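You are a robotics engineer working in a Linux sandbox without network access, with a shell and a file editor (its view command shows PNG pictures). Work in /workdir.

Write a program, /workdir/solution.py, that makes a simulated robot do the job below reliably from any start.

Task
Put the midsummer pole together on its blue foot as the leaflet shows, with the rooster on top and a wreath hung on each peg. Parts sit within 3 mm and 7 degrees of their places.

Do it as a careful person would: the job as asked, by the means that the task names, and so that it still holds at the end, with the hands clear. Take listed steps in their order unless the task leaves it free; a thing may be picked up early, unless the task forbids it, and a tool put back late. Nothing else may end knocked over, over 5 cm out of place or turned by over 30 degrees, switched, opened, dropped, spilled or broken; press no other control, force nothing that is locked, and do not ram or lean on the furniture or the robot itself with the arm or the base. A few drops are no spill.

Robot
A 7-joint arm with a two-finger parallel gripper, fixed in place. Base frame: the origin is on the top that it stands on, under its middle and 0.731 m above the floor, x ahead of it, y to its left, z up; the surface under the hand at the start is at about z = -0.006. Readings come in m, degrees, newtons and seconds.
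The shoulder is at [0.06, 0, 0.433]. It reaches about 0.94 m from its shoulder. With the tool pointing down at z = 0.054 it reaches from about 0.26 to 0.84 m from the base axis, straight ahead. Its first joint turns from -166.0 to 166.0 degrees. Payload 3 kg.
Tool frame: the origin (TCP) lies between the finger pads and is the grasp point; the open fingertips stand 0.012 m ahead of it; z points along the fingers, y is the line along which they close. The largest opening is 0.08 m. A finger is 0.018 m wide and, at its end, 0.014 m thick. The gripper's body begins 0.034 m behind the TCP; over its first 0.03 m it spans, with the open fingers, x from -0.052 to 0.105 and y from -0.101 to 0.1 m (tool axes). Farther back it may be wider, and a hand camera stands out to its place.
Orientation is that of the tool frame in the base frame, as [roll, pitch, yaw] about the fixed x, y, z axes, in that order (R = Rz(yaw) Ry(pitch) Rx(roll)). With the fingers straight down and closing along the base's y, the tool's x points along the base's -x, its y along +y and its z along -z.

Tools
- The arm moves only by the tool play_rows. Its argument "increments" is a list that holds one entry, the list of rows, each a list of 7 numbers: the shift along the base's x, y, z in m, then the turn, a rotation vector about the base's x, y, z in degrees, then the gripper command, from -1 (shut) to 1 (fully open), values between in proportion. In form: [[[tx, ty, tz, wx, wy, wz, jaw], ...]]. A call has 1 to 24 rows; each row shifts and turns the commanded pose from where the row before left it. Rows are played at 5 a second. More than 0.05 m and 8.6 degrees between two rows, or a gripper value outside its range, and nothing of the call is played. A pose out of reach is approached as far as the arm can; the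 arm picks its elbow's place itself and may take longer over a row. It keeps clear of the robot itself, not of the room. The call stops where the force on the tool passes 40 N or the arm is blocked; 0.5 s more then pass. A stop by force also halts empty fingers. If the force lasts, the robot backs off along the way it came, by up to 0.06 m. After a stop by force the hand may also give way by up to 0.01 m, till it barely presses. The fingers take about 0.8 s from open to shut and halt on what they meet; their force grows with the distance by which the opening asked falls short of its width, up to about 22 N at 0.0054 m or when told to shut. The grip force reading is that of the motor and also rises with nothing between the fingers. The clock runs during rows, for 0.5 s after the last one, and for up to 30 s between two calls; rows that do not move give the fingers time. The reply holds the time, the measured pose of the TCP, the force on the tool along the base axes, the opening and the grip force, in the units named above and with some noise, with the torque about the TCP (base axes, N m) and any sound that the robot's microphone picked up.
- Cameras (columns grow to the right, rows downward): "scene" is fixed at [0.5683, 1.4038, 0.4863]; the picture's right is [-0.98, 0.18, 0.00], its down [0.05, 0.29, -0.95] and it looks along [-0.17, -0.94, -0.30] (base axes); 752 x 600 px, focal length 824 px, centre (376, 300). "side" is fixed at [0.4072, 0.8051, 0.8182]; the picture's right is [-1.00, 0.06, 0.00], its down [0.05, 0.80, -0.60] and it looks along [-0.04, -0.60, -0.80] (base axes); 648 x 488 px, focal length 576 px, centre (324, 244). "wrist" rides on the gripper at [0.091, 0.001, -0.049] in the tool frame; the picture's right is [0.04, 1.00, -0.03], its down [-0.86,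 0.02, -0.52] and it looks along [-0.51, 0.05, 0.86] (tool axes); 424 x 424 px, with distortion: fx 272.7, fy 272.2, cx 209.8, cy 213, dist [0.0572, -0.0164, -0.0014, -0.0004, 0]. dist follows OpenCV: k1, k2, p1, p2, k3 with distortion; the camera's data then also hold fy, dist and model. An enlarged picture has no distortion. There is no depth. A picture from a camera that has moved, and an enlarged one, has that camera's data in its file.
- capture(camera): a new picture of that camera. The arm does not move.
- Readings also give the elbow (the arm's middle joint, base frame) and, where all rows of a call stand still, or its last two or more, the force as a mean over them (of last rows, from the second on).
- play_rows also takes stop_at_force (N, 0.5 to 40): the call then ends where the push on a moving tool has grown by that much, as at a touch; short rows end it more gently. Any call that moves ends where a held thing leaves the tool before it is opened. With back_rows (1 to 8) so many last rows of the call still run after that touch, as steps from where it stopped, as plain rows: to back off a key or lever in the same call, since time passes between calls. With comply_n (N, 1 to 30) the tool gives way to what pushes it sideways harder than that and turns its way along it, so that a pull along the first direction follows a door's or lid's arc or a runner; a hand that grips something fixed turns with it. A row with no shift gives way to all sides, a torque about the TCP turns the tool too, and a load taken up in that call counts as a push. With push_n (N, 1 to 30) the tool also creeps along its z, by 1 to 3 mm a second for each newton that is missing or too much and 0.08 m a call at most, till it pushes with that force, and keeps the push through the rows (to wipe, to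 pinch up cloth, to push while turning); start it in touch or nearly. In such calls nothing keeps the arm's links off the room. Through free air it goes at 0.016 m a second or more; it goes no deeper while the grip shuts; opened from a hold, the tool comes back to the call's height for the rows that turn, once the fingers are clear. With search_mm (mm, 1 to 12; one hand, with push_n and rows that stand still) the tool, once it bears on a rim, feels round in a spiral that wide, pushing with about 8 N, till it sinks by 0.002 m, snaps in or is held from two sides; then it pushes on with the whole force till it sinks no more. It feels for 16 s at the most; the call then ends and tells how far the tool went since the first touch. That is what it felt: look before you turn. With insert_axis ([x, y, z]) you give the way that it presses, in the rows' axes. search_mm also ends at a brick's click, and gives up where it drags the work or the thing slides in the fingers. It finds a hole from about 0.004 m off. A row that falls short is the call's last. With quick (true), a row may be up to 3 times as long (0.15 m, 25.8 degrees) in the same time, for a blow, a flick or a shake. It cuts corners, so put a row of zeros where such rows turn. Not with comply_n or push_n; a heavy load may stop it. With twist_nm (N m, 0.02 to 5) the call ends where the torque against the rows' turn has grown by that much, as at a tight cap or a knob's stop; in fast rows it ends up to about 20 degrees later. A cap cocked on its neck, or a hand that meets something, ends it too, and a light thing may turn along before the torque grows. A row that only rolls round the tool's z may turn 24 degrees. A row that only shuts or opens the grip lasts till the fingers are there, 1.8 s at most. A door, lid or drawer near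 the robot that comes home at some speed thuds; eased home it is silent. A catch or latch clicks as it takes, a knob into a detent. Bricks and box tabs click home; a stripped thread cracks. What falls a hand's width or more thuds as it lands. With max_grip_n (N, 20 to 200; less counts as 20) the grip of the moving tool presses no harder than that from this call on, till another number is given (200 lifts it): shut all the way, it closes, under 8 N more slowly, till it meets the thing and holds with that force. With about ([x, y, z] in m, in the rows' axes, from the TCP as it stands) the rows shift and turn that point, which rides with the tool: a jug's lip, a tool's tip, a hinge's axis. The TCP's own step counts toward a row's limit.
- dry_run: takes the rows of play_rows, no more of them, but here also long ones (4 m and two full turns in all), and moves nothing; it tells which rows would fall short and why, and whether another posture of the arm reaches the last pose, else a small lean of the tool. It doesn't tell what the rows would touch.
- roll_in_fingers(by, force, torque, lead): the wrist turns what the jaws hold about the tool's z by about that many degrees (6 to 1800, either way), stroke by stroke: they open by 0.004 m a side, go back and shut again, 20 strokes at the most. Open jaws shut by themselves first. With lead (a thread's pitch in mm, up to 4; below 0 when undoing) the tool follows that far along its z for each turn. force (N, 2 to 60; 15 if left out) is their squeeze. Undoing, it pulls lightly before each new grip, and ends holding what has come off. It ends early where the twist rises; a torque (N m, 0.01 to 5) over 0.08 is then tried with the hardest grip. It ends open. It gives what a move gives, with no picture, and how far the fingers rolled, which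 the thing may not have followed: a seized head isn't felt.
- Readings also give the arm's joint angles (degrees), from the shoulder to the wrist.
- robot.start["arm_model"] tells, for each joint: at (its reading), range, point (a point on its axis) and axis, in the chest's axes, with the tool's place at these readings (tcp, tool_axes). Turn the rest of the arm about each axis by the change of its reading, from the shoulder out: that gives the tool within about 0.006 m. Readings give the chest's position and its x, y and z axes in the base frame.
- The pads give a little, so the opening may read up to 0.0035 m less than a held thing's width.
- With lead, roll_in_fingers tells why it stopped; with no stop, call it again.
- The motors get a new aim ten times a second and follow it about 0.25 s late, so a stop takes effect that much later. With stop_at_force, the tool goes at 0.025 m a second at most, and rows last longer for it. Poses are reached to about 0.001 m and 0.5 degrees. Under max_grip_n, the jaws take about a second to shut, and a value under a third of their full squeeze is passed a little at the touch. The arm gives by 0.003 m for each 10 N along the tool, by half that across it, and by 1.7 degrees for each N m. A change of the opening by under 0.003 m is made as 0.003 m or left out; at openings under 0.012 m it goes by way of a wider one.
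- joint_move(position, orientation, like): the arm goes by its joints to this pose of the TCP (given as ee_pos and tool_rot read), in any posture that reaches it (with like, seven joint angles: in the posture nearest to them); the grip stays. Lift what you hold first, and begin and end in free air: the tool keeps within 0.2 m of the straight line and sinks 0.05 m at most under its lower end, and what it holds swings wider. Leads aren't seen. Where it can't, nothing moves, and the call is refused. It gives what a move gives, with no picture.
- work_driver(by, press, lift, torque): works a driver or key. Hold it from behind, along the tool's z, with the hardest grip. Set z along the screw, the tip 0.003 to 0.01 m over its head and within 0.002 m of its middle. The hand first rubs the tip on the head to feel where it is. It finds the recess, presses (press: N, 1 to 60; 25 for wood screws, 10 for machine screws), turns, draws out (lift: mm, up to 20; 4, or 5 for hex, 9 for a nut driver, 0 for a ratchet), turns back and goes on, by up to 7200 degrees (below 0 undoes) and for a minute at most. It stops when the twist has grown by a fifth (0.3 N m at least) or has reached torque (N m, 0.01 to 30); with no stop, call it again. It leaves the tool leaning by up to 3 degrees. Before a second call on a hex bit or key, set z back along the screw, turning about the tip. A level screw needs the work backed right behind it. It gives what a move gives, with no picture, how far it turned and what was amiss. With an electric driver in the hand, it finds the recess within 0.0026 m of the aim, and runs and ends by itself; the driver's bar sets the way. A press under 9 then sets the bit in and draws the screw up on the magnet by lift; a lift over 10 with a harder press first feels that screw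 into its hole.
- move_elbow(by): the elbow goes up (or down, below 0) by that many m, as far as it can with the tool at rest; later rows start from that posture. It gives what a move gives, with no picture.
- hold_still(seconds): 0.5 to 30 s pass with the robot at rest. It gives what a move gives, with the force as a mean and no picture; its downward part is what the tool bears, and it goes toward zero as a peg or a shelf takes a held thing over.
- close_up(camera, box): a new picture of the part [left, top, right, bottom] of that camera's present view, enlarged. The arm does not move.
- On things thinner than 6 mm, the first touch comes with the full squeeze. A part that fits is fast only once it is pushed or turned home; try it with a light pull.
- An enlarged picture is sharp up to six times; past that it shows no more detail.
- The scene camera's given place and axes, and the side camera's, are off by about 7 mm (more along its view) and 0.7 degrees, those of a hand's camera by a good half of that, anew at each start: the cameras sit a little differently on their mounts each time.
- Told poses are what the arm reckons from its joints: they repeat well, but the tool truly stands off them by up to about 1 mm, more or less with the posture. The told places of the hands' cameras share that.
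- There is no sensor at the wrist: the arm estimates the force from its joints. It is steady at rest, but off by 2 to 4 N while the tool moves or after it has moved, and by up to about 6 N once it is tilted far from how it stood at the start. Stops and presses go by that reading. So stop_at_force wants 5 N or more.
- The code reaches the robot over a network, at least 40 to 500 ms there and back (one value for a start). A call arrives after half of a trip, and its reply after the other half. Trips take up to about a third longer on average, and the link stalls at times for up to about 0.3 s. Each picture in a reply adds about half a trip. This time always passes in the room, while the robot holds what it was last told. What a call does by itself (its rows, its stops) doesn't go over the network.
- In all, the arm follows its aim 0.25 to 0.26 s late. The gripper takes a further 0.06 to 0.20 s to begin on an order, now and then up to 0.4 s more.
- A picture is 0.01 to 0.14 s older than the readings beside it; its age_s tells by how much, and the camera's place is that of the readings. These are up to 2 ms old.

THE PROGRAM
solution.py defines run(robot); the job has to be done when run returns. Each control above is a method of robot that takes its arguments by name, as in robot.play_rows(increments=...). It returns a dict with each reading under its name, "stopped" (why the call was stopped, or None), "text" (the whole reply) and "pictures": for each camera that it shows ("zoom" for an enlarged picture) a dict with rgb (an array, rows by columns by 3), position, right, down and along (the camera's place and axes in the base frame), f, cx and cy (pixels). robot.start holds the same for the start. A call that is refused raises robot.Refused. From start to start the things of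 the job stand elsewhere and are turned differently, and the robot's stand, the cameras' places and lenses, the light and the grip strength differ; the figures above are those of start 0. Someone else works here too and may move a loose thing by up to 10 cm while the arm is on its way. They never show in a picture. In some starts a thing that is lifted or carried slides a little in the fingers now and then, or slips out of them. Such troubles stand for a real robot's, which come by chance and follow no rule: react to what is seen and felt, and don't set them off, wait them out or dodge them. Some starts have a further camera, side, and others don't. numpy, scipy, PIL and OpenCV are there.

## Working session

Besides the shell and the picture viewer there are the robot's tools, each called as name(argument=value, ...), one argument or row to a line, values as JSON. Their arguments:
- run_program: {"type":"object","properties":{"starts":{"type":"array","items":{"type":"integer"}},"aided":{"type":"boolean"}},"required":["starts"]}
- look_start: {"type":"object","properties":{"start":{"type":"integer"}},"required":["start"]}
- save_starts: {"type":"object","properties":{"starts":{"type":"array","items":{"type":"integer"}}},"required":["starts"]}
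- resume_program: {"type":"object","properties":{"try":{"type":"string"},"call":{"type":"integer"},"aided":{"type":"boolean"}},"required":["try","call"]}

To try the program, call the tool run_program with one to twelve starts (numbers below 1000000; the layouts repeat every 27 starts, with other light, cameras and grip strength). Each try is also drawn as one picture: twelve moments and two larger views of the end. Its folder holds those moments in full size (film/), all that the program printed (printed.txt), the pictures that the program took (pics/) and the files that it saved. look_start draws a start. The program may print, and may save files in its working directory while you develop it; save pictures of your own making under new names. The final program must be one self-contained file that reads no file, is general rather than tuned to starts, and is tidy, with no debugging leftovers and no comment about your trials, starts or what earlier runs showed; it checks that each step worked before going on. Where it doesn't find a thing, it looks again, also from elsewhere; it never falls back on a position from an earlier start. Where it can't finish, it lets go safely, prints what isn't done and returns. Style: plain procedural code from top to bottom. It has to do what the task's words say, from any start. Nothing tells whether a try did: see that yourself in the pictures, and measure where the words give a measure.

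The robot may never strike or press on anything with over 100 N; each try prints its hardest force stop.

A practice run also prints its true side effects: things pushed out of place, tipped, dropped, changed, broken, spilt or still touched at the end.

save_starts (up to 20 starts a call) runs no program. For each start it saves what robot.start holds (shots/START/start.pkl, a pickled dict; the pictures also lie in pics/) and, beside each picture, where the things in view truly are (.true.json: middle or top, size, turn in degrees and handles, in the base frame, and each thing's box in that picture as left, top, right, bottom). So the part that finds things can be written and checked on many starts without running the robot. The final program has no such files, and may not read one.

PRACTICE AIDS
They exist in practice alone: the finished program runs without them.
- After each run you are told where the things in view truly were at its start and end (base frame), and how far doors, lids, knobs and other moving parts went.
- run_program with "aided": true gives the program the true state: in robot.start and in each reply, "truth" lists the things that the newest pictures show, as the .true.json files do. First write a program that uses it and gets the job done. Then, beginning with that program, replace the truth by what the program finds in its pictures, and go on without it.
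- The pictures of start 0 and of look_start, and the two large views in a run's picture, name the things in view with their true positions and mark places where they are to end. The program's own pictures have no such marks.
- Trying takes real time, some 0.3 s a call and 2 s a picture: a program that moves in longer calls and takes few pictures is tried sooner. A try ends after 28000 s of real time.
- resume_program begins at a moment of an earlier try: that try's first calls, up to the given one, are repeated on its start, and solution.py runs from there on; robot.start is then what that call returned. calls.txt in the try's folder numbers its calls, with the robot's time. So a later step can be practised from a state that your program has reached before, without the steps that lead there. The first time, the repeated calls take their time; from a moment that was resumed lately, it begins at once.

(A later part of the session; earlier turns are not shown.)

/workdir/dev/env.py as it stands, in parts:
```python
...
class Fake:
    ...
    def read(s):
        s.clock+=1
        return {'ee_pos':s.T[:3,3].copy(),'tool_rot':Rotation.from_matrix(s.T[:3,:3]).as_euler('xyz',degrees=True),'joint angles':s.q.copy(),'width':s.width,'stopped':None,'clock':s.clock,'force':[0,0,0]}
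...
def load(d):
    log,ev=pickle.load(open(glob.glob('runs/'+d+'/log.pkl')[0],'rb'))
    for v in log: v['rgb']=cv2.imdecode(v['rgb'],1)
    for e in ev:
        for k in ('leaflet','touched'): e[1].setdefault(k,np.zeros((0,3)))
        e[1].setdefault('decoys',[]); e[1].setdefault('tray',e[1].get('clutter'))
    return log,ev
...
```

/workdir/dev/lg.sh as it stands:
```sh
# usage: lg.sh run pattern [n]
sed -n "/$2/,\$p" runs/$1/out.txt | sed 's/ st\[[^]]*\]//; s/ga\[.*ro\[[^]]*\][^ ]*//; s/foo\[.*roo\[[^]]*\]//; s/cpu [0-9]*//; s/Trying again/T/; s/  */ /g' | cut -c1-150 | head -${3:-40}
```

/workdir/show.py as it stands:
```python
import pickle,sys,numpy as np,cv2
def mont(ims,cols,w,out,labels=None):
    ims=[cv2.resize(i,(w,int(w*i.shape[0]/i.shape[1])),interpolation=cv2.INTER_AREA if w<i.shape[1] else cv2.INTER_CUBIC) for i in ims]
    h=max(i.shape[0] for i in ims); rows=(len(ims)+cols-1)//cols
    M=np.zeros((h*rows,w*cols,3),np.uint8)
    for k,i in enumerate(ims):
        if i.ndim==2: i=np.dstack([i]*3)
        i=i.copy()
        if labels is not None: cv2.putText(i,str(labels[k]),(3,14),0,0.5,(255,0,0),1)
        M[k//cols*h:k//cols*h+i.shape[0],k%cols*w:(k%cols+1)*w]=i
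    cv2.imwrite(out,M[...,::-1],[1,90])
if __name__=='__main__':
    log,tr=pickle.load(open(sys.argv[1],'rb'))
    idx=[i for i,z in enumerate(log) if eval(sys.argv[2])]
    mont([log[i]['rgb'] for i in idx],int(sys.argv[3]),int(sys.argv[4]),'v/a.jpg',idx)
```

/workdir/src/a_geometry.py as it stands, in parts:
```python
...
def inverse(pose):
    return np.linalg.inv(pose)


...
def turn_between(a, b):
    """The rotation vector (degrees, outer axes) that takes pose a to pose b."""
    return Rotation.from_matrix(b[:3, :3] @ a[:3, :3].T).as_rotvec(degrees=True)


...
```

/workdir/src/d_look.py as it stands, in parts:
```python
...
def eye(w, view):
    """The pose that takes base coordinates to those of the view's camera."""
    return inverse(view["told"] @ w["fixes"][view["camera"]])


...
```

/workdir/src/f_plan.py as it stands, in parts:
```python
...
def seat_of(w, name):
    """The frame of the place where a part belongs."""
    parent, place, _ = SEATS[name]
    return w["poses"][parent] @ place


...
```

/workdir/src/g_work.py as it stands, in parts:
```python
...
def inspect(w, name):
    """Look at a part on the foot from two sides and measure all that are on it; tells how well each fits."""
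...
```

run_program(
  starts=[2706,2707,4,14],
)

```text
start 2706: the program ran to its end; ended at 1245 s after 858 calls; force stops 0; side effects: none; picture: runs/031_start2706/film.png
truly, at the start (base frame, m): pole foot middle [0.378, 0.144, 0.02], turned 124.0 degrees; leafy pole middle [0.579, 0.196, 0.082], turned 124.0 degrees; spoked garland middle [0.68, 0.234, 0.007], turned -178.0 degrees; leafy crossbar middle [0.519, 0.305, 0.008], turned 21.0 degrees; pole spire middle [0.283, 0.001, 0.032], turned -17.0 degrees; gilt rooster middle [0.231, -0.091, 0.015], turned -179.0 degrees; flower wreath middle [0.27, 0.077, 0.027], turned 41.0 degrees; flower wreath middle [0.2, 0.017, 0.027], turned 41.0 degrees; midsummer pole board middle [0.415, 0.135, 0.007], turned -139.0 degrees
truly, at the end (base frame, m): pole foot middle [0.38, 0.145, 0.02], turned 124.0 degrees; leafy pole middle [0.38, 0.145, 0.094], turned 34.0 degrees; spoked garland middle [0.381, 0.145, 0.094], turned 124.0 degrees; leafy crossbar middle [0.39, 0.151, 0.15], turned 124.0 degrees; pole spire middle [0.38, 0.145, 0.189], turned 124.0 degrees; gilt rooster middle [0.381, 0.145, 0.228], turned 124.0 degrees; flower wreath middle [0.432, 0.102, 0.135], turned 123.0 degrees; flower wreath middle [0.359, 0.208, 0.135], turned 123.0 degrees; midsummer pole board middle [0.416, 0.136, 0.007], turned -140.0 degrees
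truly, parts that move: disc player play key slides from 0 (shut) to 2 (open) mm: -0 at the start, -0 to -0 on the way, -0 at the end; disc player lid turns from 0 (shut) to 75 (open) degrees: -0 at the start, -0 to -0 on the way, -0 at the end
drops: ['spire', 'rooster']
LIE
Trying again: the crossbar did not sit well.
Trying again: the crossbar did not sit well.
DROP spire
Trying again: the spire slipped out of the fingers.
Trying again: the spire had to be laid handier.
DROP rooster
Trying again: the rooster slipped out of the fingers.
Trying again: the rooster stuck when it was lifted.
Trying again: the fingers did not get the rooster squarely.
Trying again: the rooster had to be laid handier.
lean 0.0 0.6
The midsummer pole is put together.

start 2707: the program ran to its end; ended at 1603 s after 902 calls; force stops 0; side effects: none; picture: runs/031_start2707/film.png
truly, at the start (base frame, m): pole foot middle [0.388, -0.218, 0.023], turned -63.0 degrees; leafy pole middle [0.318, -0.108, 0.084], turned 146.0 degrees; spoked garland middle [0.287, 0.005, 0.01], turned 160.0 degrees; leafy crossbar middle [0.224, -0.111, 0.01], turned 162.0 degrees; pole spire middle [0.519, -0.358, 0.034], turned 30.0 degrees; gilt rooster middle [0.502, -0.3, 0.024], turned 22.0 degrees; flower wreath middle [0.454, -0.371, 0.029], turned 133.0 degrees; flower wreath middle [0.508, -0.456, 0.029], turned 134.0 degrees; midsummer pole leaflet middle [0.68, -0.026, 0.13], turned -45.0 degrees; midsummer pole board middle [0.391, -0.229, 0.01], turned -47.0 degrees; pocket diary middle [0.359, 0.183, 0.005], turned -9.0 degrees; folded glasses middle [0.482, 0.337, 0.059], turned -17.0 degrees; disc player middle [0.515, 0.313, 0.016], turned -45.0 degrees
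truly, at the end (base frame, m): pole foot middle [0.39, -0.219, 0.023], turned -63.0 degrees; leafy pole middle [0.39, -0.219, 0.096], turned 27.0 degrees; spoked garland middle [0.39, -0.219, 0.097], turned -153.0 degrees; leafy crossbar middle [0.4, -0.214, 0.152], turned 115.0 degrees; pole spire middle [0.39, -0.218, 0.191], turned -152.0 degrees; gilt rooster middle [0.391, -0.218, 0.231], turned 118.0 degrees; flower wreath middle [0.378, -0.152, 0.137], turned 117.0 degrees; flower wreath middle [0.434, -0.269, 0.137], turned 114.0 degrees; midsummer pole board middle [0.391, -0.229, 0.01], turned -47.0 degrees
truly, parts that move: disc player lid turns from 0 (shut) to 75 (open) degrees: -0 at the start, -0 to -0 on the way, -0 at the end
drops: ['spire', 'rooster']
LIE
Trying again: the crossbar did not sit well.
Trying again: the crossbar did not sit well.
Trying again: the spire slipped out of the fingers.
Trying again: the spire slipped out of the fingers.
Trying again: the spire is not where it was seen.
Trying again: a move fell short (the held thing left the tool; the commanded pose is now the measured one).
Trying again: the spire had to be laid handier.
DROP spire
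Trying again: the spire slipped out of the fingers.
Trying again: the hand met something on its way to the spire.
Trying again: the spire had to be laid handier.
Trying again: the fingers did not get the spire squarely.
DROP rooster
     SOUND 1278.0 thud
Trying again: the rooster slipped out of the fingers.
lean 0.1 1.8
The midsummer pole is put together.

start 4: the program ran to its end; ended at 1224 s after 746 calls; force stops 0; side effects: none; picture: runs/031_start4/film.png
truly, at the start (base frame, m): pole foot middle [0.045, -0.454, 0.016], turned -110.0 degrees; leafy pole middle [0.138, -0.329, 0.078], turned -90.0 degrees; spoked garland middle [0.173, -0.233, 0.003], turned -171.0 degrees; leafy crossbar middle [0.031, -0.273, 0.004], turned -71.0 degrees; pole spire middle [0.077, -0.727, 0.028], turned 128.0 degrees; gilt rooster middle [0.14, -0.677, 0.017], turned 82.0 degrees; flower wreath middle [0.006, -0.606, 0.022], turned 85.0 degrees; flower wreath middle [0.017, -0.692, 0.022], turned 89.0 degrees; midsummer pole board middle [0.07, -0.463, 0.003], turned -95.0 degrees; midsummer pole leaflet middle [0.387, -0.537, 0.123], turned -93.0 degrees
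truly, at the end (base frame, m): pole foot middle [0.045, -0.454, 0.016], turned -110.0 degrees; leafy pole middle [0.045, -0.454, 0.09], turned 160.0 degrees; spoked garland middle [0.045, -0.455, 0.09], turned -109.0 degrees; leafy crossbar middle [0.055, -0.459, 0.146], turned 70.0 degrees; pole spire middle [0.045, -0.455, 0.185], turned -110.0 degrees; gilt rooster middle [0.045, -0.456, 0.224], turned 70.0 degrees; flower wreath middle [0.041, -0.521, 0.13], turned 71.0 degrees; flower wreath middle [0.084, -0.401, 0.131], turned -109.0 degrees; midsummer pole board middle [0.07, -0.463, 0.003], turned -95.0 degrees
truly, parts that move: disc player play key slides from 0 (shut) to 2 (open) mm: -0 at the start, -0 to -0 on the way, -0 at the end; disc player lid turns from 0 (shut) to 75 (open) degrees: -0 at the start, -0 to -0 on the way, -0 at the end
drops: ['spire', 'rooster']
LIE
Trying again: the crossbar did not sit well.
Trying again: the crossbar did not sit well.
DROP spire
     SOUND 616.8 thud
Trying again: the spire slipped out of the fingers.
Trying again: the spire is not where it was seen.
Trying again: the spire is not where it was seen.
DROP rooster
Trying again: the rooster slipped out of the fingers.
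lean 0.1 0.5
The midsummer pole is put together.

start 14: the program ran to its end; ended at 1130 s after 714 calls; force stops 0; side effects: none; picture: runs/031_start14/film.png
truly, at the start (base frame, m): pole foot middle [0.38, -0.209, 0.017], turned -67.0 degrees; leafy pole middle [0.333, -0.056, 0.079], turned -154.0 degrees; spoked garland middle [0.238, 0.028, 0.004], turned 129.0 degrees; leafy crossbar middle [0.204, -0.108, 0.005], turned -47.0 degrees; pole spire middle [0.594, -0.317, 0.029], turned 8.0 degrees; gilt rooster middle [0.492, -0.239, 0.018], turned 32.0 degrees; flower wreath middle [0.445, -0.342, 0.024], turned 125.0 degrees; flower wreath middle [0.494, -0.426, 0.024], turned 132.0 degrees; midsummer pole board middle [0.37, -0.214, 0.004], turned -48.0 degrees; midsummer pole leaflet middle [0.664, -0.029, 0.124], turned -50.0 degrees
truly, at the end (base frame, m): pole foot middle [0.38, -0.209, 0.017], turned -67.0 degrees; leafy pole middle [0.38, -0.209, 0.091], turned 23.0 degrees; spoked garland middle [0.38, -0.21, 0.091], turned 23.0 degrees; leafy crossbar middle [0.37, -0.214, 0.147], turned -67.0 degrees; pole spire middle [0.38, -0.21, 0.186], turned 113.0 degrees; gilt rooster middle [0.38, -0.209, 0.225], turned -68.0 degrees; flower wreath middle [0.388, -0.276, 0.132], turned 110.0 degrees; flower wreath middle [0.338, -0.159, 0.131], turned 114.0 degrees; midsummer pole board middle [0.37, -0.214, 0.004], turned -48.0 degrees
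truly, parts that move: disc player lid turns from 0 (shut) to 75 (open) degrees: -0 at the start, -0 to -0 on the way, -0 at the end; radio tuning dial turns from 0 (shut) to 280 (open) degrees: 35 at the start, 35 to 35 on the way, 35 at the end; disc player play key slides from 0 (shut) to 2 (open) mm: -0 at the start, -0 to -0 on the way, -0 at the end
drops: ['rooster', 'spire']
LIE
Trying again: the crossbar did not sit well.
Trying again: the crossbar did not sit well.
DROP spire
Trying again: the spire slipped out of the fingers.
DROP rooster
Trying again: the rooster slipped out of the fingers.
Trying again: the rooster did not sit well.
lean 0.0 0.8
The midsummer pole is put together.
```

```bash
cd /workdir; bash dev/lg.sh 031_start2706 "DROP spire" 44 | grep -v "grip \["; echo; bash dev/lg.sh 031_start2707 "locate spire" 42 | grep -v "grip \["; echo;  bash dev/lg.sh 031_start4 "DROP spire" 12
```

```text
DROP spire
T: the spire slipped out of the fingers.
[544] recognise True 
[566] locate spire [347.86 44.62 9.16] [0.79 0.84] up 0.01 low -0.5 
[566] plan inf 
[566] shift 12.8 h68 t30 
T: the spire had to be laid handier.
[631] locate spire [551.25 342.94 8.67] [0.86 0.83] up 0.01 low -0.8 
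[631] plan 5.0 h278 t15 h10 t-75 [-8.21 0. 38.2 ] 
[655] picked, width 10.6 [550.84 343.02 59.48]
 stop 689.5 stopped in row 5: [-2.1, 5.3, 0.1] [ 0. -0.3 2.5]
[709] e65 inspect spire err [379.68 143.45 180.3 ] ga[0.75 0.76]0.5/1 cr[0.8 0.83]0.6/1 sp[0.78 0.8 ]0.3/0
[726] locate rooster [231.65 -91.07 18.15] [0.64 0.47] up 1.00 low -6.1 
[726] plan 5.1 h209 t30 h100 t30 [ 0.45 -0. 35.23] 
[742] again [232. -90.44 18.72] [0.65 0.45 0.72]
[747] again [232.47 -90.52 18.81] [0.65 0.45 0.76 0.77]
[755] picked, width 12.0 [232.59 -90.88 68.11]
DROP rooster
T: the rooster slipped out of the fingers.
[790] recognise True 
[810] locate rooster [262.56 -47.49 10.83] [0.64 0.7 ] up 0.21 low -0.5 
[810] plan inf 
[810] shift 21.2 h267 t0 
 stop 836.6 stopped in row 4: [3.2, -5.8, 11.4] [ -64.9 203.5 -190.8]
 stop 837.5 stopped in row 2: [1.9, -0.5, -0.7] [ -63.8 204.1 -191.3]
 stop 838.6 stopped in row 2: [0.9, -0.7, 2.9] [ -62.3 205. -191.4]
T: the rooster stuck when it was lifted.
[855] locate rooster [269.56 -49.96 12.05] [0.67 0.67] up 0.28 low -1.2 
[855] plan inf 
[855] shift 18.3 h167 t16 
 stop 890.6 stopped in row 10: [0.2, 0.4, 0.5] 
[892] again [270.09 -48.25 12.61] [0.65 0.66 0.68 0.47]
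T: the fingers did not get the rooster squarely.
[912] locate rooster [237.16 -26.76 5.08] [0. 0.59] up -0.00 low -1.4 
[912] plan inf 
[912] shift 28.5 h173 t30 
T: the rooster had to be laid handier.
[967] locate rooster [546.75 341.75 6.09] [0.73 0.66] up -0.00 low -0.4 
[967] plan 13.5 h74 t45 h10 t-45 [ -0.9 -10.96 33.46] 
[987] picked, width 37.8 [546.26 340.69 56.76]

[637] locate spire [ 518.84 -357.24 26.06] [0.71 0.7 ] up 1.00 low -0.2 
[637] plan 0.0 h308 t0 h210 t0 [ 0. 0. 40.] 
 stop 660.2 stopped in row 13: the held thing left the tool; the commanded pose is now the measured one [0.0, 0.2, -0.5] [-184. -53.6 -108.4]
T: the spire slipped out of the fingers.
[689] recognise True spi[ 517.99 -358.13 26.22]
[708] locate spire [ 519.24 -357.7 26.19] [0.63 0.55] up 1.00 low -0.0 
[708] plan 0.0 h314 t0 h210 t0 [ 0. 0. 40.] 
T: the spire slipped out of the fingers.
[766] recognise True spi[ 447.31 -351.68 11.99]
T: the spire is not where it was seen.
[828] recognise True spi[ 307.81 -254.91 11.99]
 stop 843.9 the held thing left the tool; the commanded pose is now the measured one [0.2, -0.4, 0.5] 
T: a move fell short (the held thing left the tool; the commanded pose is now the measured one).
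[851] locate spire [ 314.71 -223.45 12.85] [0.65 0.66] up 0.01 low 0.5 
[851] plan inf 
[851] shift 52.9 h103 t45 
T: the spire had to be laid handier.
[925] locate spire [ 521.24 -348.27 11.45] [0.52 0.67] up -0.00 low -0.4 
[925] plan 12.3 h66 t15 h59 t-75 [ 0. 8.21 16.2 ] 
[954] picked, width 17.4 [ 520.86 -348.83 62.28]
DROP spire
T: the spire slipped out of the fingers.
[988] recognise True 
[1003] locate spire [ 498.75 -300.17 12.14] [0.73 0.75] up 0.01 low -0.4 
[1003] plan inf 
[1003] shift 30.8 h320 t-12 
 stop 1027.3 stopped in row 9: [-1.4, -0.9, 1.7] 
 stop 1028.7 stopped in row 3: [0.5, -0.3, 0.9] 
T: the hand met something on its way to the spire.
[1036] locate spire [ 498.65 -300.18 12.02] [0.72 0.76] up 0.02 low -0.6 
[1036] plan inf 
[1036] shift 45.0 h258 t45 
[1070] again [ 499.51 -299.93 13.17] [0.71 0.73 0.75 0.55]
 stop 1088.9 stopped in row 13: [-1.6, -1.4, -0.7] [-190.9 -148.3 -141.2]
 stop 1090.3 stopped in row 2: [-0.9, -0.3, 0.0] [-191.1 -148.8 -142.3]
T: the spire had to be laid handier.
[1104] locate spire [ 594.77 -345.09 15.7 ] [0.65 0.72] up 0.17 low -0.1 
[1104] plan 6.0 h109 t20 h242 t-60 [-11.23 -0. 35.55] 
T: the fingers did not get the spire squarely.
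[1141] locate spire [ 595.11 -345.44 15.77] [0.65 0.64] up 0.16 low 0.3 
[1141] plan 6.7 h290 t-6 h61 t75 [-3.86 -0. 37.04] 
[1168] picked, width 10.7 [ 595.55 -345.54 66.73]

DROP spire
 SOUND 616.8 thud
T: the spire slipped out of the fingers.
[651] recognise True spi[ 374.3 -726.06 5.68]
T: the spire is not where it was seen.
[714] recognise True sec[ 37.73 -703.48 23.47] spi[ -23.23 -700.99 19.91]
T: the spire is not where it was seen.
[775] recognise True spi[ 37.12 -705.13 5.68]
[798] locate spire [ 39.53 -703.95 14.23] [0.69 0.74] up 0.43 low -0.5 
[798] plan 7.0 h273 t-4 h72 t60 [-7.36 -0. 18.25] 
[822] picked, width 17.5 [ 39.59 -704.16 65.27]
[832] e63 grip [ 1.2 -0.6 -0.7] [-0.1 0. 0.1] 1 [0.7 0.79] [0.77 0.82] at [-35.6 -0.1 39.8]
```

```bash
cd /workdir && cp -r src src_old31 && cat src/*.py dev/hooks.py > solution.py
```

```text
(no output)
```

run_program(
  starts=[2709,2710,2711,2712,2713,2715,2716,2717,2718,2719],
)

```text
start 2709: the program ran to its end; ended at 849 s after 597 calls; force stops 0; side effects: none; picture: runs/032_start2709/film.png
truly, at the start (base frame, m): pole foot middle [0.42, 0.273, 0.02], turned 116.0 degrees; leafy pole middle [0.575, 0.33, 0.082], turned 48.0 degrees; spoked garland middle [0.698, 0.385, 0.006], turned -150.0 degrees; leafy crossbar middle [0.506, 0.426, 0.008], turned 35.0 degrees; pole spire middle [0.312, 0.007, 0.032], turned 160.0 degrees; gilt rooster middle [0.27, 0.025, 0.021], turned 84.0 degrees; flower wreath middle [0.308, 0.173, 0.027], turned 49.0 degrees; flower wreath middle [0.241, 0.095, 0.027], turned 47.0 degrees; midsummer pole board middle [0.421, 0.25, 0.007], turned -132.0 degrees; midsummer pole leaflet middle [0.637, -0.014, 0.127], turned -130.0 degrees
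truly, at the end (base frame, m): pole foot middle [0.42, 0.273, 0.02], turned 116.0 degrees; leafy pole middle [0.42, 0.273, 0.094], turned -154.0 degrees; spoked garland middle [0.42, 0.273, 0.094], turned 116.0 degrees; leafy crossbar middle [0.424, 0.263, 0.15], turned 26.0 degrees; pole spire middle [0.419, 0.273, 0.189], turned -156.0 degrees; gilt rooster middle [0.419, 0.273, 0.228], turned 25.0 degrees; flower wreath middle [0.486, 0.282, 0.135], turned -150.0 degrees; flower wreath middle [0.369, 0.229, 0.134], turned 25.0 degrees; midsummer pole board middle [0.421, 0.25, 0.007], turned -132.0 degrees
truly, parts that move: disc player play key slides from 0 (shut) to 2 (open) mm: -0 at the start, -0 to -0 on the way, -0 at the end; disc player lid turns from 0 (shut) to 75 (open) degrees: -0 at the start, -0 to -0 on the way, -0 at the end
Trying again: the second wreath did not sit well.
Trying again: the second wreath did not sit well.
The midsummer pole is put together.

start 2710: the program ran to its end; ended at 708 s after 485 calls; force stops 0; side effects: none; picture: runs/032_start2710/film.png
truly, at the start (base frame, m): pole foot middle [0.477, -0.225, 0.024], turned 122.0 degrees; leafy pole middle [0.382, -0.046, 0.085], turned 129.0 degrees; spoked garland middle [0.301, 0.027, 0.011], turned -124.0 degrees; leafy crossbar middle [0.285, -0.119, 0.011], turned 123.0 degrees; pole spire middle [0.567, -0.192, 0.035], turned 110.0 degrees; gilt rooster middle [0.676, -0.357, 0.025], turned -178.0 degrees; flower wreath middle [0.537, -0.338, 0.03], turned 138.0 degrees; flower wreath middle [0.605, -0.4, 0.03], turned 138.0 degrees; midsummer pole leaflet middle [0.728, 0.04, 0.131], turned -42.0 degrees; disc player play key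 middle [0.557, 0.253, 0.038], slid to -0.0 (shut 0.0, open 0.002); midsummer pole board middle [0.461, -0.201, 0.011], turned -42.0 degrees; pocket diary middle [0.327, 0.254, 0.006], turned -38.0 degrees; folded glasses middle [0.501, 0.37, 0.06], turned -12.0 degrees
truly, at the end (base frame, m): pole foot middle [0.477, -0.225, 0.024], turned 122.0 degrees; leafy pole middle [0.477, -0.225, 0.097], turned 122.0 degrees; spoked garland middle [0.478, -0.225, 0.098], turned -58.0 degrees; leafy crossbar middle [0.487, -0.219, 0.153], turned 122.0 degrees; pole spire middle [0.478, -0.225, 0.192], turned 32.0 degrees; gilt rooster middle [0.479, -0.225, 0.232], turned 121.0 degrees; flower wreath middle [0.46, -0.161, 0.138], turned -60.0 degrees; flower wreath middle [0.528, -0.269, 0.138], turned 121.0 degrees; midsummer pole board middle [0.461, -0.201, 0.011], turned -42.0 degrees
truly, parts that move: disc player play key slides from 0 (shut) to 2 (open) mm: -0 at the start, -0 to -0 on the way, -0 at the end; disc player lid turns from 0 (shut) to 75 (open) degrees: -0 at the start, -0 to -0 on the way, -0 at the end
The midsummer pole is put together.

start 2711: the program ran to its end; ended at 696 s after 498 calls; force stops 0; side effects: none; picture: runs/032_start2711/film.png
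truly, at the start (base frame, m): pole foot middle [0.388, 0.153, 0.023], turned 18.0 degrees; leafy pole middle [0.258, 0.224, 0.084], turned -95.0 degrees; spoked garland middle [0.488, 0.238, 0.01], turned -82.0 degrees; leafy crossbar middle [0.207, 0.132, 0.01], turned 170.0 degrees; pole spire middle [0.606, 0.247, 0.034], turned -131.0 degrees; gilt rooster middle [0.629, 0.167, 0.024], turned -73.0 degrees; flower wreath middle [0.558, 0.098, 0.029], turned 163.0 degrees; flower wreath middle [0.64, 0.124, 0.029], turned -179.0 degrees
truly, at the end (base frame, m): pole foot middle [0.388, 0.152, 0.023], turned 18.0 degrees; leafy pole middle [0.388, 0.152, 0.096], turned -72.0 degrees; spoked garland middle [0.388, 0.153, 0.097], turned -163.0 degrees; leafy crossbar middle [0.385, 0.163, 0.152], turned -162.0 degrees; pole spire middle [0.388, 0.152, 0.191], turned -163.0 degrees; gilt rooster middle [0.389, 0.153, 0.231], turned -163.0 degrees; flower wreath middle [0.443, 0.191, 0.137], turned 18.0 degrees; flower wreath middle [0.321, 0.15, 0.137], turned -163.0 degrees; midsummer pole board middle [0.399, 0.171, 0.01], turned 1.0 degrees
Trying again: the pole stuck when it was lifted.
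The midsummer pole is put together.

start 2712: the program ran to its end; ended at 662 s after 490 calls; force stops 0; side effects: none; picture: runs/032_start2712/film.png
truly, at the start (base frame, m): pole foot middle [0.459, -0.192, 0.018], turned -45.0 degrees; leafy pole middle [0.368, -0.077, 0.079], turned 135.0 degrees; spoked garland middle [0.275, -0.031, 0.005], turned -97.0 degrees; leafy crossbar middle [0.264, -0.121, 0.005], turned 147.0 degrees; pole spire middle [0.569, -0.282, 0.029], turned 33.0 degrees; gilt rooster middle [0.645, -0.261, 0.019], turned 164.0 degrees; flower wreath middle [0.509, -0.352, 0.024], turned 137.0 degrees; flower wreath middle [0.594, -0.4, 0.024], turned 140.0 degrees; midsummer pole leaflet middle [0.683, 0.012, 0.124], turned -38.0 degrees; midsummer pole board middle [0.441, -0.209, 0.005], turned -40.0 degrees; shaggy troll figure middle [0.775, 0.319, 0.222], turned -31.0 degrees
truly, at the end (base frame, m): pole foot middle [0.459, -0.192, 0.018], turned -45.0 degrees; leafy pole middle [0.459, -0.192, 0.091], turned 135.0 degrees; spoked garland middle [0.459, -0.191, 0.092], turned -135.0 degrees; leafy crossbar middle [0.467, -0.183, 0.147], turned 135.0 degrees; pole spire middle [0.459, -0.191, 0.186], turned -45.0 degrees; gilt rooster middle [0.46, -0.191, 0.226], turned 136.0 degrees; flower wreath middle [0.427, -0.133, 0.132], turned -45.0 degrees; flower wreath middle [0.517, -0.223, 0.132], turned 135.0 degrees; midsummer pole board middle [0.441, -0.209, 0.005], turned -40.0 degrees; midsummer pole leaflet middle [0.683, 0.012, 0.124], turned -38.0 degrees
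truly, parts that move: disc player lid turns from 0 (shut) to 75 (open) degrees: -0 at the start, -0 to -0 on the way, -0 at the end
The midsummer pole is put together.

start 2713: the program ran to its end; ended at 967 s after 570 calls; force stops 0; side effects: none; picture: runs/032_start2713/film.png
truly, at the start (base frame, m): pole foot middle [0.339, -0.132, 0.022], turned 39.0 degrees; leafy pole middle [0.335, -0.005, 0.083], turned 137.0 degrees; spoked garland middle [0.286, 0.067, 0.009], turned 4.0 degrees; leafy crossbar middle [0.228, -0.043, 0.009], turned -43.0 degrees; pole spire middle [0.453, -0.085, 0.033], turned -31.0 degrees; gilt rooster middle [0.566, -0.248, 0.023], turned -25.0 degrees; flower wreath middle [0.477, -0.253, 0.028], turned -35.0 degrees; flower wreath middle [0.528, -0.362, 0.028], turned 126.0 degrees; midsummer pole board middle [0.4, -0.141, 0.009], turned -43.0 degrees; midsummer pole leaflet middle [0.665, 0.052, 0.128], turned -47.0 degrees
truly, at the end (base frame, m): pole foot middle [0.339, -0.132, 0.022], turned 39.0 degrees; leafy pole middle [0.339, -0.132, 0.095], turned 39.0 degrees; spoked garland middle [0.339, -0.132, 0.096], turned -51.0 degrees; leafy crossbar middle [0.348, -0.124, 0.151], turned 129.0 degrees; pole spire middle [0.339, -0.131, 0.19], turned -51.0 degrees; gilt rooster middle [0.34, -0.131, 0.23], turned 128.0 degrees; flower wreath middle [0.393, -0.17, 0.136], turned -50.0 degrees; flower wreath middle [0.313, -0.07, 0.136], turned 130.0 degrees; midsummer pole board middle [0.4, -0.141, 0.009], turned -43.0 degrees
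truly, parts that move: disc player play key slides from 0 (shut) to 2 (open) mm: -0 at the start, -0 to -0 on the way, -0 at the end; disc player lid turns from 0 (shut) to 75 (open) degrees: -0 at the start, -0 to -0 on the way, -0 at the end
Trying again: the crossbar had to be laid handier.
Trying again: the crossbar slipped out of the fingers.
The midsummer pole is put together.

start 2715: the program ran to its end; ended at 829 s after 497 calls; force stops 0; side effects: none; picture: runs/032_start2715/film.png
truly, at the start (base frame, m): pole foot middle [0.426, -0.259, 0.02], turned -39.0 degrees; leafy pole middle [0.377, -0.105, 0.081], turned 129.0 degrees; spoked garland middle [0.292, -0.073, 0.007], turned 111.0 degrees; leafy crossbar middle [0.247, -0.144, 0.007], turned 135.0 degrees; pole spire middle [0.552, -0.425, 0.031], turned 68.0 degrees; gilt rooster middle [0.527, -0.302, 0.021], turned -150.0 degrees; flower wreath middle [0.49, -0.373, 0.026], turned 140.0 degrees; flower wreath middle [0.523, -0.482, 0.026], turned 115.0 degrees; midsummer pole board middle [0.423, -0.248, 0.007], turned -51.0 degrees
truly, at the end (base frame, m): pole foot middle [0.426, -0.259, 0.02], turned -39.0 degrees; leafy pole middle [0.426, -0.259, 0.093], turned -39.0 degrees; spoked garland middle [0.426, -0.259, 0.094], turned 141.0 degrees; leafy crossbar middle [0.433, -0.251, 0.149], turned 143.0 degrees; pole spire middle [0.426, -0.259, 0.188], turned 52.0 degrees; gilt rooster middle [0.427, -0.26, 0.228], turned 140.0 degrees; flower wreath middle [0.487, -0.284, 0.134], turned -34.0 degrees; flower wreath middle [0.387, -0.204, 0.134], turned 143.0 degrees; midsummer pole board middle [0.423, -0.248, 0.007], turned -51.0 degrees
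truly, parts that move: disc player lid turns from 0 (shut) to 75 (open) degrees: -0 at the start, -0 to -0 on the way, -0 at the end
The midsummer pole is put together.

start 2716: the program ran to its end; ended at 631 s after 461 calls; force stops 0; side effects: none; picture: runs/032_start2716/film.png
truly, at the start (base frame, m): pole foot middle [0.487, 0.149, 0.022], turned 88.0 degrees; leafy pole middle [0.341, 0.205, 0.083], turned 4.0 degrees; spoked garland middle [0.28, 0.221, 0.009], turned 158.0 degrees; leafy crossbar middle [0.309, 0.081, 0.009], turned 31.0 degrees; pole spire middle [0.661, 0.239, 0.033], turned 5.0 degrees; gilt rooster middle [0.725, 0.213, 0.023], turned 135.0 degrees; flower wreath middle [0.627, 0.093, 0.028], turned 178.0 degrees; flower wreath middle [0.721, 0.115, 0.028], turned -17.0 degrees; midsummer pole board middle [0.48, 0.147, 0.009], turned -2.0 degrees
truly, at the end (base frame, m): pole foot middle [0.487, 0.149, 0.022], turned 88.0 degrees; leafy pole middle [0.487, 0.149, 0.095], turned -92.0 degrees; spoked garland middle [0.487, 0.149, 0.096], turned 178.0 degrees; leafy crossbar middle [0.487, 0.138, 0.151], turned -2.0 degrees; pole spire middle [0.488, 0.149, 0.19], turned -2.0 degrees; gilt rooster middle [0.487, 0.149, 0.23], turned -2.0 degrees; flower wreath middle [0.55, 0.129, 0.136], turned 179.0 degrees; flower wreath middle [0.422, 0.133, 0.136], turned -2.0 degrees; midsummer pole board middle [0.48, 0.147, 0.009], turned -2.0 degrees
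truly, parts that move: disc player lid turns from 0 (shut) to 75 (open) degrees: -0 at the start, -0 to -0 on the way, -0 at the end
The midsummer pole is put together.

start 2717: the program ran to its end; ended at 679 s after 491 calls; force stops 1, the hardest at 40 N; side effects: none; picture: runs/032_start2717/film.png
truly, at the start (base frame, m): pole foot middle [0.425, -0.194, 0.016], turned -54.0 degrees; leafy pole middle [0.362, -0.032, 0.078], turned 137.0 degrees; spoked garland middle [0.271, 0.062, 0.003], turned 159.0 degrees; leafy crossbar middle [0.226, -0.106, 0.004], turned 126.0 degrees; pole spire middle [0.484, -0.151, 0.028], turned 150.0 degrees; gilt rooster middle [0.595, -0.29, 0.017], turned 170.0 degrees; flower wreath middle [0.49, -0.307, 0.023], turned -49.0 degrees; flower wreath middle [0.524, -0.399, 0.023], turned 136.0 degrees; midsummer pole leaflet middle [0.675, 0.009, 0.123], turned -39.0 degrees; midsummer pole board middle [0.413, -0.191, 0.003], turned -45.0 degrees; disc player play key middle [0.53, 0.258, 0.03], slid to -0.0 (shut 0.0, open 0.002); pocket diary middle [0.345, 0.265, -0.002], turned 30.0 degrees
truly, at the end (base frame, m): pole foot middle [0.425, -0.194, 0.016], turned -54.0 degrees; leafy pole middle [0.425, -0.194, 0.09], turned 125.0 degrees; spoked garland middle [0.424, -0.195, 0.09], turned -144.0 degrees; leafy crossbar middle [0.433, -0.188, 0.146], turned 125.0 degrees; pole spire middle [0.425, -0.194, 0.185], turned 125.0 degrees; gilt rooster middle [0.425, -0.194, 0.224], turned 125.0 degrees; flower wreath middle [0.477, -0.235, 0.13], turned -54.0 degrees; flower wreath middle [0.403, -0.131, 0.131], turned -55.0 degrees; midsummer pole board middle [0.413, -0.191, 0.003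], turned -45.0 degrees
truly, parts that move: disc player play key slides from 0 (shut) to 2 (open) mm: -0 at the start, -0 to -0 on the way, -0 at the end; disc player lid turns from 0 (shut) to 75 (open) degrees: -0 at the start, -0 to -0 on the way, -0 at the end
The midsummer pole is put together.

start 2718: the program ran to its end; ended at 886 s after 509 calls; force stops 0; side effects: none; picture: runs/032_start2718/film.png
truly, at the start (base frame, m): pole foot middle [0.414, 0.152, 0.017], turned 42.0 degrees; leafy pole middle [0.27, 0.185, 0.079], turned 19.0 degrees; spoked garland middle [0.369, 0.253, 0.004], turned 25.0 degrees; leafy crossbar middle [0.226, 0.095, 0.005], turned -6.0 degrees; pole spire middle [0.561, 0.171, 0.029], turned -61.0 degrees; gilt rooster middle [0.503, 0.25, 0.018], turned 133.0 degrees; flower wreath middle [0.565, 0.138, 0.024], turned -174.0 degrees; flower wreath middle [0.657, 0.148, 0.024], turned -174.0 degrees; midsummer pole leaflet middle [0.443, 0.511, 0.124], turned 9.0 degrees; pocket diary middle [0.121, 0.368, -0.001], turned 44.0 degrees; tall troll figure middle [0.15, 0.762, 0.22], turned 29.0 degrees; shaggy troll figure middle [0.293, 0.79, 0.221], turned -53.0 degrees; midsummer pole board middle [0.413, 0.171, 0.004], turned 6.0 degrees; folded glasses middle [0.011, 0.58, 0.053], turned 36.0 degrees; mobile phone middle [0.268, 0.664, -0.004], turned 87.0 degrees; disc player middle [0.05, 0.592, 0.01], turned 8.0 degrees
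truly, at the end (base frame, m): pole foot middle [0.414, 0.152, 0.017], turned 42.0 degrees; leafy pole middle [0.414, 0.152, 0.091], turned 42.0 degrees; spoked garland middle [0.414, 0.152, 0.091], turned -138.0 degrees; leafy crossbar middle [0.406, 0.145, 0.147], turned -48.0 degrees; pole spire middle [0.414, 0.152, 0.186], turned 132.0 degrees; gilt rooster middle [0.414, 0.153, 0.225], turned -48.0 degrees; flower wreath middle [0.441, 0.091, 0.131], turned 131.0 degrees; flower wreath middle [0.358, 0.188, 0.132], turned 131.0 degrees; midsummer pole board middle [0.413, 0.171, 0.004], turned 6.0 degrees
The midsummer pole is put together.

start 2719: the program ran to its end; ended at 861 s after 501 calls; force stops 0; side effects: none; picture: runs/032_start2719/film.png
truly, at the start (base frame, m): pole foot middle [0.091, -0.386, 0.024], turned -79.0 degrees; leafy pole middle [0.176, -0.272, 0.085], turned 10.0 degrees; spoked garland middle [0.168, -0.208, 0.011], turned 99.0 degrees; leafy crossbar middle [0.048, -0.242, 0.011], turned 94.0 degrees; pole spire middle [0.21, -0.494, 0.035], turned -103.0 degrees; gilt rooster middle [0.203, -0.322, 0.025], turned -118.0 degrees; flower wreath middle [0.088, -0.569, 0.03], turned 111.0 degrees; flower wreath middle [0.099, -0.665, 0.03], turned 82.0 degrees; midsummer pole board middle [0.142, -0.418, 0.011], turned -82.0 degrees
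truly, at the end (base frame, m): pole foot middle [0.091, -0.386, 0.024], turned -79.0 degrees; leafy pole middle [0.091, -0.386, 0.097], turned -79.0 degrees; spoked garland middle [0.092, -0.387, 0.098], turned 101.0 degrees; leafy crossbar middle [0.081, -0.388, 0.153], turned -79.0 degrees; pole spire middle [0.091, -0.386, 0.192], turned 11.0 degrees; gilt rooster middle [0.091, -0.386, 0.232], turned -80.0 degrees; flower wreath middle [0.084, -0.452, 0.138], turned 99.0 degrees; flower wreath middle [0.062, -0.326, 0.138], turned -82.0 degrees; midsummer pole board middle [0.142, -0.419, 0.011], turned -82.0 degrees
truly, parts that move: disc player lid turns from 0 (shut) to 75 (open) degrees: -0 at the start, -0 to -0 on the way, -0 at the end
The midsummer pole is put together.
```

```bash
cd /workdir && cat > dev/judge.py <<'EOF'
import sys,numpy as np
# per line: start, then x y z yaw (mm, deg) of foot pole garland crossbar spire rooster wreath wreath
def R(a): a=np.radians(a); return np.array([[np.cos(a),-np.sin(a),0],[np.sin(a),np.cos(a),0],[0,0,1]])
def wrap(a,p): return (a+p/2)%p-p/2
for l in sys.stdin:
    v=np.array(l.split(),float)
    if not len(v): continue
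    T=v[1:].reshape(8,4); f=T[0]; yaw=T[3,3]-wrap(T[3,3]-f[3],90)
    loc=(T[:,:3]-f[:3])@R(yaw)
    nom=np.array([(0,0,0),(0,0,73.5),(0,0,74),(0,-11,129.5),(0,0,168.5),(-0.7,0,208),(64*np.sign(loc[6,0]),-19,114.4),(64*np.sign(loc[7,0]),-19,114.4)])
    d=np.linalg.norm(loc-nom,axis=1); a=wrap(T[:,3]-yaw,np.array([90,90,90,360,90,360,180,180]))
    rel=(T[6:,:3]-T[3,:3])@R(T[3,3])-(nom[6:]-nom[3])
    print(int(v[0]),'mm',d[1:].round(1),'deg',a[1:].astype(int),'wreaths on bar',rel.round(1).tolist(),'OK' if d.max()<3 and abs(a).max()<7 and np.linalg.norm(rel,axis=1).max()<3 else 'OUT')
EOF
python3 dev/judge.py <<'EOF'
2709 420 273 20 116 420 273 94 -154 420 273 94 116 424 263 150 26 419 273 189 -156 419 273 228 25 486 282 135 -150 369 229 134 25
2710 477 -225 24 122 477 -225 97 122 478 -225 98 -58 487 -219 153 122 478 -225 192 32 479 -225 232 121 460 -161 138 -60 528 -269 138 121
2711 388 152 23 18 388 152 96 -72 388 153 97 -163 385 163 152 -162 388 152 191 -163 389 153 231 -163 443 191 137 18 321 150 137 -163
2712 459 -192 18 -45 459 -192 91 135 459 -191 92 -135 467 -183 147 135 459 -191 186 -45 460 -191 226 136 427 -133 132 -45 517 -223 132 135
2713 339 -132 22 39 339 -132 95 39 339 -132 96 -51 348 -124 151 129 339 -131 190 -51 340 -131 230 128 393 -170 136 -50 313 -70 136 130
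2715 426 -259 20 -39 426 -259 93 -39 426 -259 94 141 433 -251 149 143 426 -259 188 52 427 -260 228 140 487 -284 134 -34 387 -204 134 143
2716 487 149 22 88 487 149 95 -92 487 149 96 178 487 138 151 -2 488 149 190 -2 487 149 230 -2 550 129 136 179 422 133 136 -2
2717 425 -194 16 -54 425 -194 90 125 424 -195 90 -144 433 -188 146 125 425 -194 185 125 425 -194 224 125 477 -235 130 -54 403 -131 131 -55
2718 414 152 17 42 414 152 91 42 414 152 91 -138 406 145 147 -48 414 152 186 132 414 153 225 -48 441 91 131 131 358 188 132 131
2719 91 -386 24 -79 91 -386 97 -79 92 -387 98 101 81 -388 153 -79 91 -386 192 11 91 -386 232 -80 84 -452 138 99 62 -326 138 -82
EOF
grep -n -B4 -A3 "limit" runs/032_start2717/out.txt | cut -c1-220; bash dev/lg.sh 032_start2709 "inspect first" 30; bash dev/lg.sh 032_start2713 "locate crossbar" 6
```

```text
2709 mm [0.5 0.  1.  1.1 0.5 2.1 2.2] deg [ 0  0  0 -2 -1  4 -1] wreaths on bar [[0.1, -2.1, 0.1], [-0.3, 1.6, -0.9]] OK
2710 mm [0.5 1.  0.9 1.1 1.7 1.  1.1] deg [ 0  0  0  0 -1 -2 -1] wreaths on bar [[-0.5, 0.2, 0.1], [-0.1, -0.3, 0.1]] OK
2711 mm [0.5 1.  0.8 0.5 0.9 1.2 0.6] deg [ 0 -1  0 -1 -1  0 -1] wreaths on bar [[0.2, -0.7, 0.1], [0.9, 0.6, 0.1]] OK
2712 mm [0.5 1.  1.3 1.1 1.6 0.5 1.1] deg [0 0 0 0 1 0 0] wreaths on bar [[-0.4, 0.9, 0.1], [0.4, 0.9, 0.1]] OK
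2713 mm [0.5 0.  1.3 1.1 1.6 1.1 0.7] deg [ 0  0  0  0 -1  1  1] wreaths on bar [[-0.1, 2.0, 0.1], [-0.0, 1.2, 0.1]] OK
2715 mm [0.5 0.  0.7 0.5 0.7 1.  1.3] deg [ 0  0  2  1 -1  5  2] wreaths on bar [[1.0, 1.9, 0.1], [1.0, -1.9, 0.1]] OK
2716 mm [0.5 0.  0.6 1.1 0.7 1.3 0.9] deg [0 0 0 0 0 1 0] wreaths on bar [[-0.7, 1.2, 0.1], [-0.8, 0.7, 0.1]] OK
2717 mm [0.5 1.4 1.1 0.5 0.7 1.1 0.7] deg [-1  0 -1 -1 -1  0 -1] wreaths on bar [[0.3, -1.1, -0.9], [-0.1, -0.1, 0.1]] OK
2718 mm [0.5 0.  0.6 0.5 0.7 1.9 1.6] deg [ 0  0  0  0  0 -1 -1] wreaths on bar [[-0.5, -2.1, -0.9], [-0.1, 1.1, 0.1]] OK
2719 mm [0.5 1.4 0.9 0.5 0.7 0.8 2.1] deg [ 0  0  0  0 -1 -2 -3] wreaths on bar [[-0.6, -1.3, 0.1], [-0.5, 1.2, 0.1]] OK
32-     stop 431.4 stopped in row 8:  [0.8, -0.8, 0.8] [-0.6 -0.9 0.9]
33-[446]   e40 inspect spire err [ 424.64 -195.01  175.8 ] ga[0.79 0.73]0.4/1 cr[0.85 0.89]0.2/1 sp[0.71 0.8 ]0.9/1
34-[457] locate rooster [ 594.26 -290.53   19.78] [0.67 0.7 ] up 1.00 low 0.1 cpu 1
35-[457]   plan 0.5 h17 t0 h332 t0 [ 0.  0. 28.] cpu 0
36:     stop 477.6 stopped in row 1: the force on the tool passed its limit at 40 N (the readings are from after the stop); the commanded pose is now the measured one [-0.4, 0.6, 0.9] 
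37-[481]   picked, width 11.9 [ 594.36 -289.61   69.11]
38-[488]   e46 grip [-1.4 0.  0.5] [-0.2 2.  0.5] 1 [0.65 0.73]  st[-1. -0.4 -0.1 0.  0.  0.3 -0.1 -0.1 -0.6 -1. ][0.72 0.82] at [ 1.1 35.8 32.9]
39-[493]   e48 grip [ 1. -0.4 -0.3] [ 0.1 0.2 -1.1] 1 [0.65 0.78]  st[-1. -0.2 0.2 -0.2 0.  0.3 -0.1 0.  0.2 0.3][0.74 0.77] at [-0.3 -0.3 17.5]
[611] e70 inspect first wreath err [369.13 228.66 132.68] fi[0.72 0.75]1.5/0
[622] locate second wreath [308.7 173.62 27.81] [0.76 0.7 ] up 0.01 low 0.7 
[622] plan 3.7 h194 t11 h352 t-44 [-24.68 16.45 0. ] 
[646] picked, width 8.6 [308.54 173.01 77.05]
[667] e76 grip [-0.6 -1.8 0. ] [2.1 0. 2.6] 31 [0.05 0.72] [0.85 0.74] at [ -1.8 -36.2 5.7]
[675] e78 grip [0.1 0. 0.1] [-0.3 -0.1 0. ] 31 [0. 0.75] [0.87 0.75] at [ 0. -23.5 6.3]
[700] e79 inspect second wreath err [486.97 282.08 135.41] fi[0.74 0.74]1.5/0 se[0.7 0.75]2.5/2
[700] regrip h355 t-48 [ 26.59 -13.15 0. ] 
[717] e81 grip [-1.7 -1.9 -1.7] [-0.8 -1.4 3.5] 31 [0. 0.68] [0.75 0.69] at [-2.9 -0.1 7.1]
[717] e83 grip [-0.1 0.1 -0.1] [ 0.1 -0.2 -0.1] 31 [0. 0.68] [0.84 0.71] at [-2.2 -0.1 7.4]
T: the second wreath did not sit well.
[732] e85 grip [ 3.3 -0.3 -0.9] [ 2.5 1.2 -0.1] 31 [0.66 0.7 ] [0.82 0.72] at [ 2.8 -36. 4.6]
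[732] e87 grip [0. 0. 0.] [0. 0. 0.] 31 [0.66 0.68] [0.82 0.72] at [ 2.7 -36. 4.6]
[743] e89 grip [-2.1 -0.3 1.7] [-0.3 -1. 0.8] 31 [0. 0.69] [0.77 0.72] at [ -3.7 -22.3 6.2]
[750] e91 grip [ 2.7 0.3 -1.9] [-0.7 10. -0.5] 31 [0.62 0.68] [0.83 0.72] at [ 3.7 -22.1 5.4]
[750] e93 grip [ 0.2 -0.4 -0.3] [-0.4 -1. 0.8] 1 [0.61 0.66] [0.84 0.72] at [ 4.1 -21.7 5.4]
[757] e95 grip [-0.6 -0.2 0.7] [0.3 0. 0.3] 1 [0. 0.67] [0.85 0.64] at [ -1.9 -23.5 6.8]
[783] e96 inspect second wreath err [486.94 281.67 136.06] fi[0.75 0.76]2.0/0 se[0.7 0.7]3.1/3
[783] regrip h356 t-44 [ 26.59 -13.15 0. ] 
[801] e98 grip [ 0. -1.8 -0.7] [0.4 0.2 3.3] 31 [0. 0.67] [0.72 0.72] at [-1.7 1.1 5.7]
T: the second wreath did not sit well.
[811] e100 grip [-0.9 -0.1 0.8] [-0.8 -1.7 0.4] 31 [0.57 0.66] [0.85 0.68] at [ 1.2 -37.2 5.7]
[819] e102 grip [ 0.2 0.2 -0.2] [ 0.3 -0.6 -0.3] 31 [0.65 0.71] [0.86 0.73] at [ 0.2 -23.4 5.7]
[846] e103 inspect second wreath err [486.79 282.23 135.37] fi[0.68 0.75]1.4/0 se[0.68 0.72]2.2/3
The midsummer pole is put together.
[345] locate crossbar [234.88 -36.36 10. ] [0.8 0.81] up 1.00 low 0.6 
[345] plan inf 
[345] shift 30.9 h157 t30 
T: the crossbar had to be laid handier.
facing 
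[436] locate crossbar [ 510.54 -144.02 9.56] [0.79 0.76] up 1.00 low 0.1 
```

```bash
cd /workdir && cat > dev/t28.py <<'EOF'
exec(open('dev/env.py').read())
for d in sorted(glob.glob('runs/%s_*'%RUN)):
    log,ev=load(d[5:]); fn,w,a,tr=[e for e in ev if e[0]=='inspect'][-1]
    vs=[dict(v) for v in log if v['clock']>=w['reading']['clock'] and 'inspect' in v['tag']][:4]
    go_and_face=set_opening=lambda *a:None; take_view=lambda *a:vs.pop(0)
    inspect(w,a[0]); F=inverse(w['poses']['foot']); o=[]
    for n in ('first wreath','second wreath'):
        P=inverse(seat_of(w,n))@w['poses'][n]; o.append('%s foot-y %.1f yaw %.0f'%((P[:3,3]*1000).round(1),(F@w['poses'][n])[1,3]*1000+19,np.degrees(np.arctan(-P[0,2]/P[1,2]))))
    print(d[-4:],*o,'pole',turn_between(np.eye(4),F@w['poses']['pole'])[:2].round(1),'bar',turn_between(np.eye(4),F@w['poses']['crossbar']).round(1))
EOF
(echo "RUN='032'"; cat dev/t28.py) | python3 -
python3 - <<'EOF'
import json,cv2,numpy as np,glob
ims=[]
for s in range(34):
    for c in ('scene',):
        try: T=json.load(open(f'/workdir/shots/{s}/pics/000_{c}.true.json'))['things']
        except Exception: continue
        for t in T:
            if 'leaflet' in t['name']:
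                l,tp,r,b=t['box']; ims.append(((r-l)*(b-tp),s,cv2.resize(cv2.imread(f'/workdir/shots/{s}/pics/000_{c}.png')[tp:b,l:r],(520,440),interpolation=cv2.INTER_CUBIC)))
ims.sort(key=lambda e:-e[0]); print([e[1] for e in ims[:6]]); I=[e[2] for e in ims[:6]]
cv2.imwrite('/workdir/v/a.jpg',np.vstack([np.hstack(I[:3]),np.hstack(I[3:])]))
EOF
```

```text
2709 [-0.8  1.  -0.8] foot-y 1.6 yaw -0 [ 0.8 -2.  -0.2] foot-y -1.6 yaw 3 pole [-0.2 -0. ] bar [-0.5 -0.2 -0.1]
2710 [-0.3 -0.8 -0.9] foot-y -1.1 yaw -0 [ 0.4  0.7 -0.1] foot-y -0.5 yaw -0 pole [ 0.4 -0.3] bar [ 0.4 -0.3 -0.4]
2711 [-1.2 -1.1 -1.3] foot-y -1.5 yaw 0 [ 0.7  0.2 -0.1] foot-y 0.4 yaw -1 pole [0.1 0.1] bar [0.6 0.5 0.2]
2712 [-0.5 -0.5 -1.5] foot-y -0.6 yaw 1 [ 1.3 -0.1  0.4] foot-y -0.7 yaw -1 pole [0.3 0.1] bar [ 0.5  0.7 -0.2]
2713 [-0.5  2.1 -1.2] foot-y 0.4 yaw 1 [-0.4  1.1  0.4] foot-y 0.3 yaw -1 pole [0.4 0.2] bar [-0.8  0.4  0.4]
2715 [-0.5  1.7 -0. ] foot-y -0.9 yaw 4 [-0.  -1.6 -0. ] foot-y -0.0 yaw -1 pole [0.3 0. ] bar [ 0.6 -0.   1.8]
2716 [-1.6  0.9 -1.6] foot-y 1.2 yaw -0 [-0.4  0.9 -0.9] foot-y 1.4 yaw 1 pole [-0.3  0.2] bar [0.1 0.4 0.1]
2717 [ 1.4 -0.5 -0.7] foot-y -0.1 yaw 1 [ 0.6 -0.   0.3] foot-y 0.5 yaw -1 pole [-0.1  0.3] bar [0.1 0.1 0.1]
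2718 [-0.2  0.9 -0.6] foot-y 0.9 yaw -1 [ 0.3 -1.9  0.7] foot-y -1.7 yaw -1 pole [0.1 0. ] bar [0.1 0.4 0.1]
2719 [-0.   1.1  0.6] foot-y 0.4 yaw -4 [-0.  -1.   1.3] foot-y -0.7 yaw -2 pole [ 0.4 -0.1] bar [1.9 0.4 0.4]
[21, 20, 4, 14, 32, 25]
```

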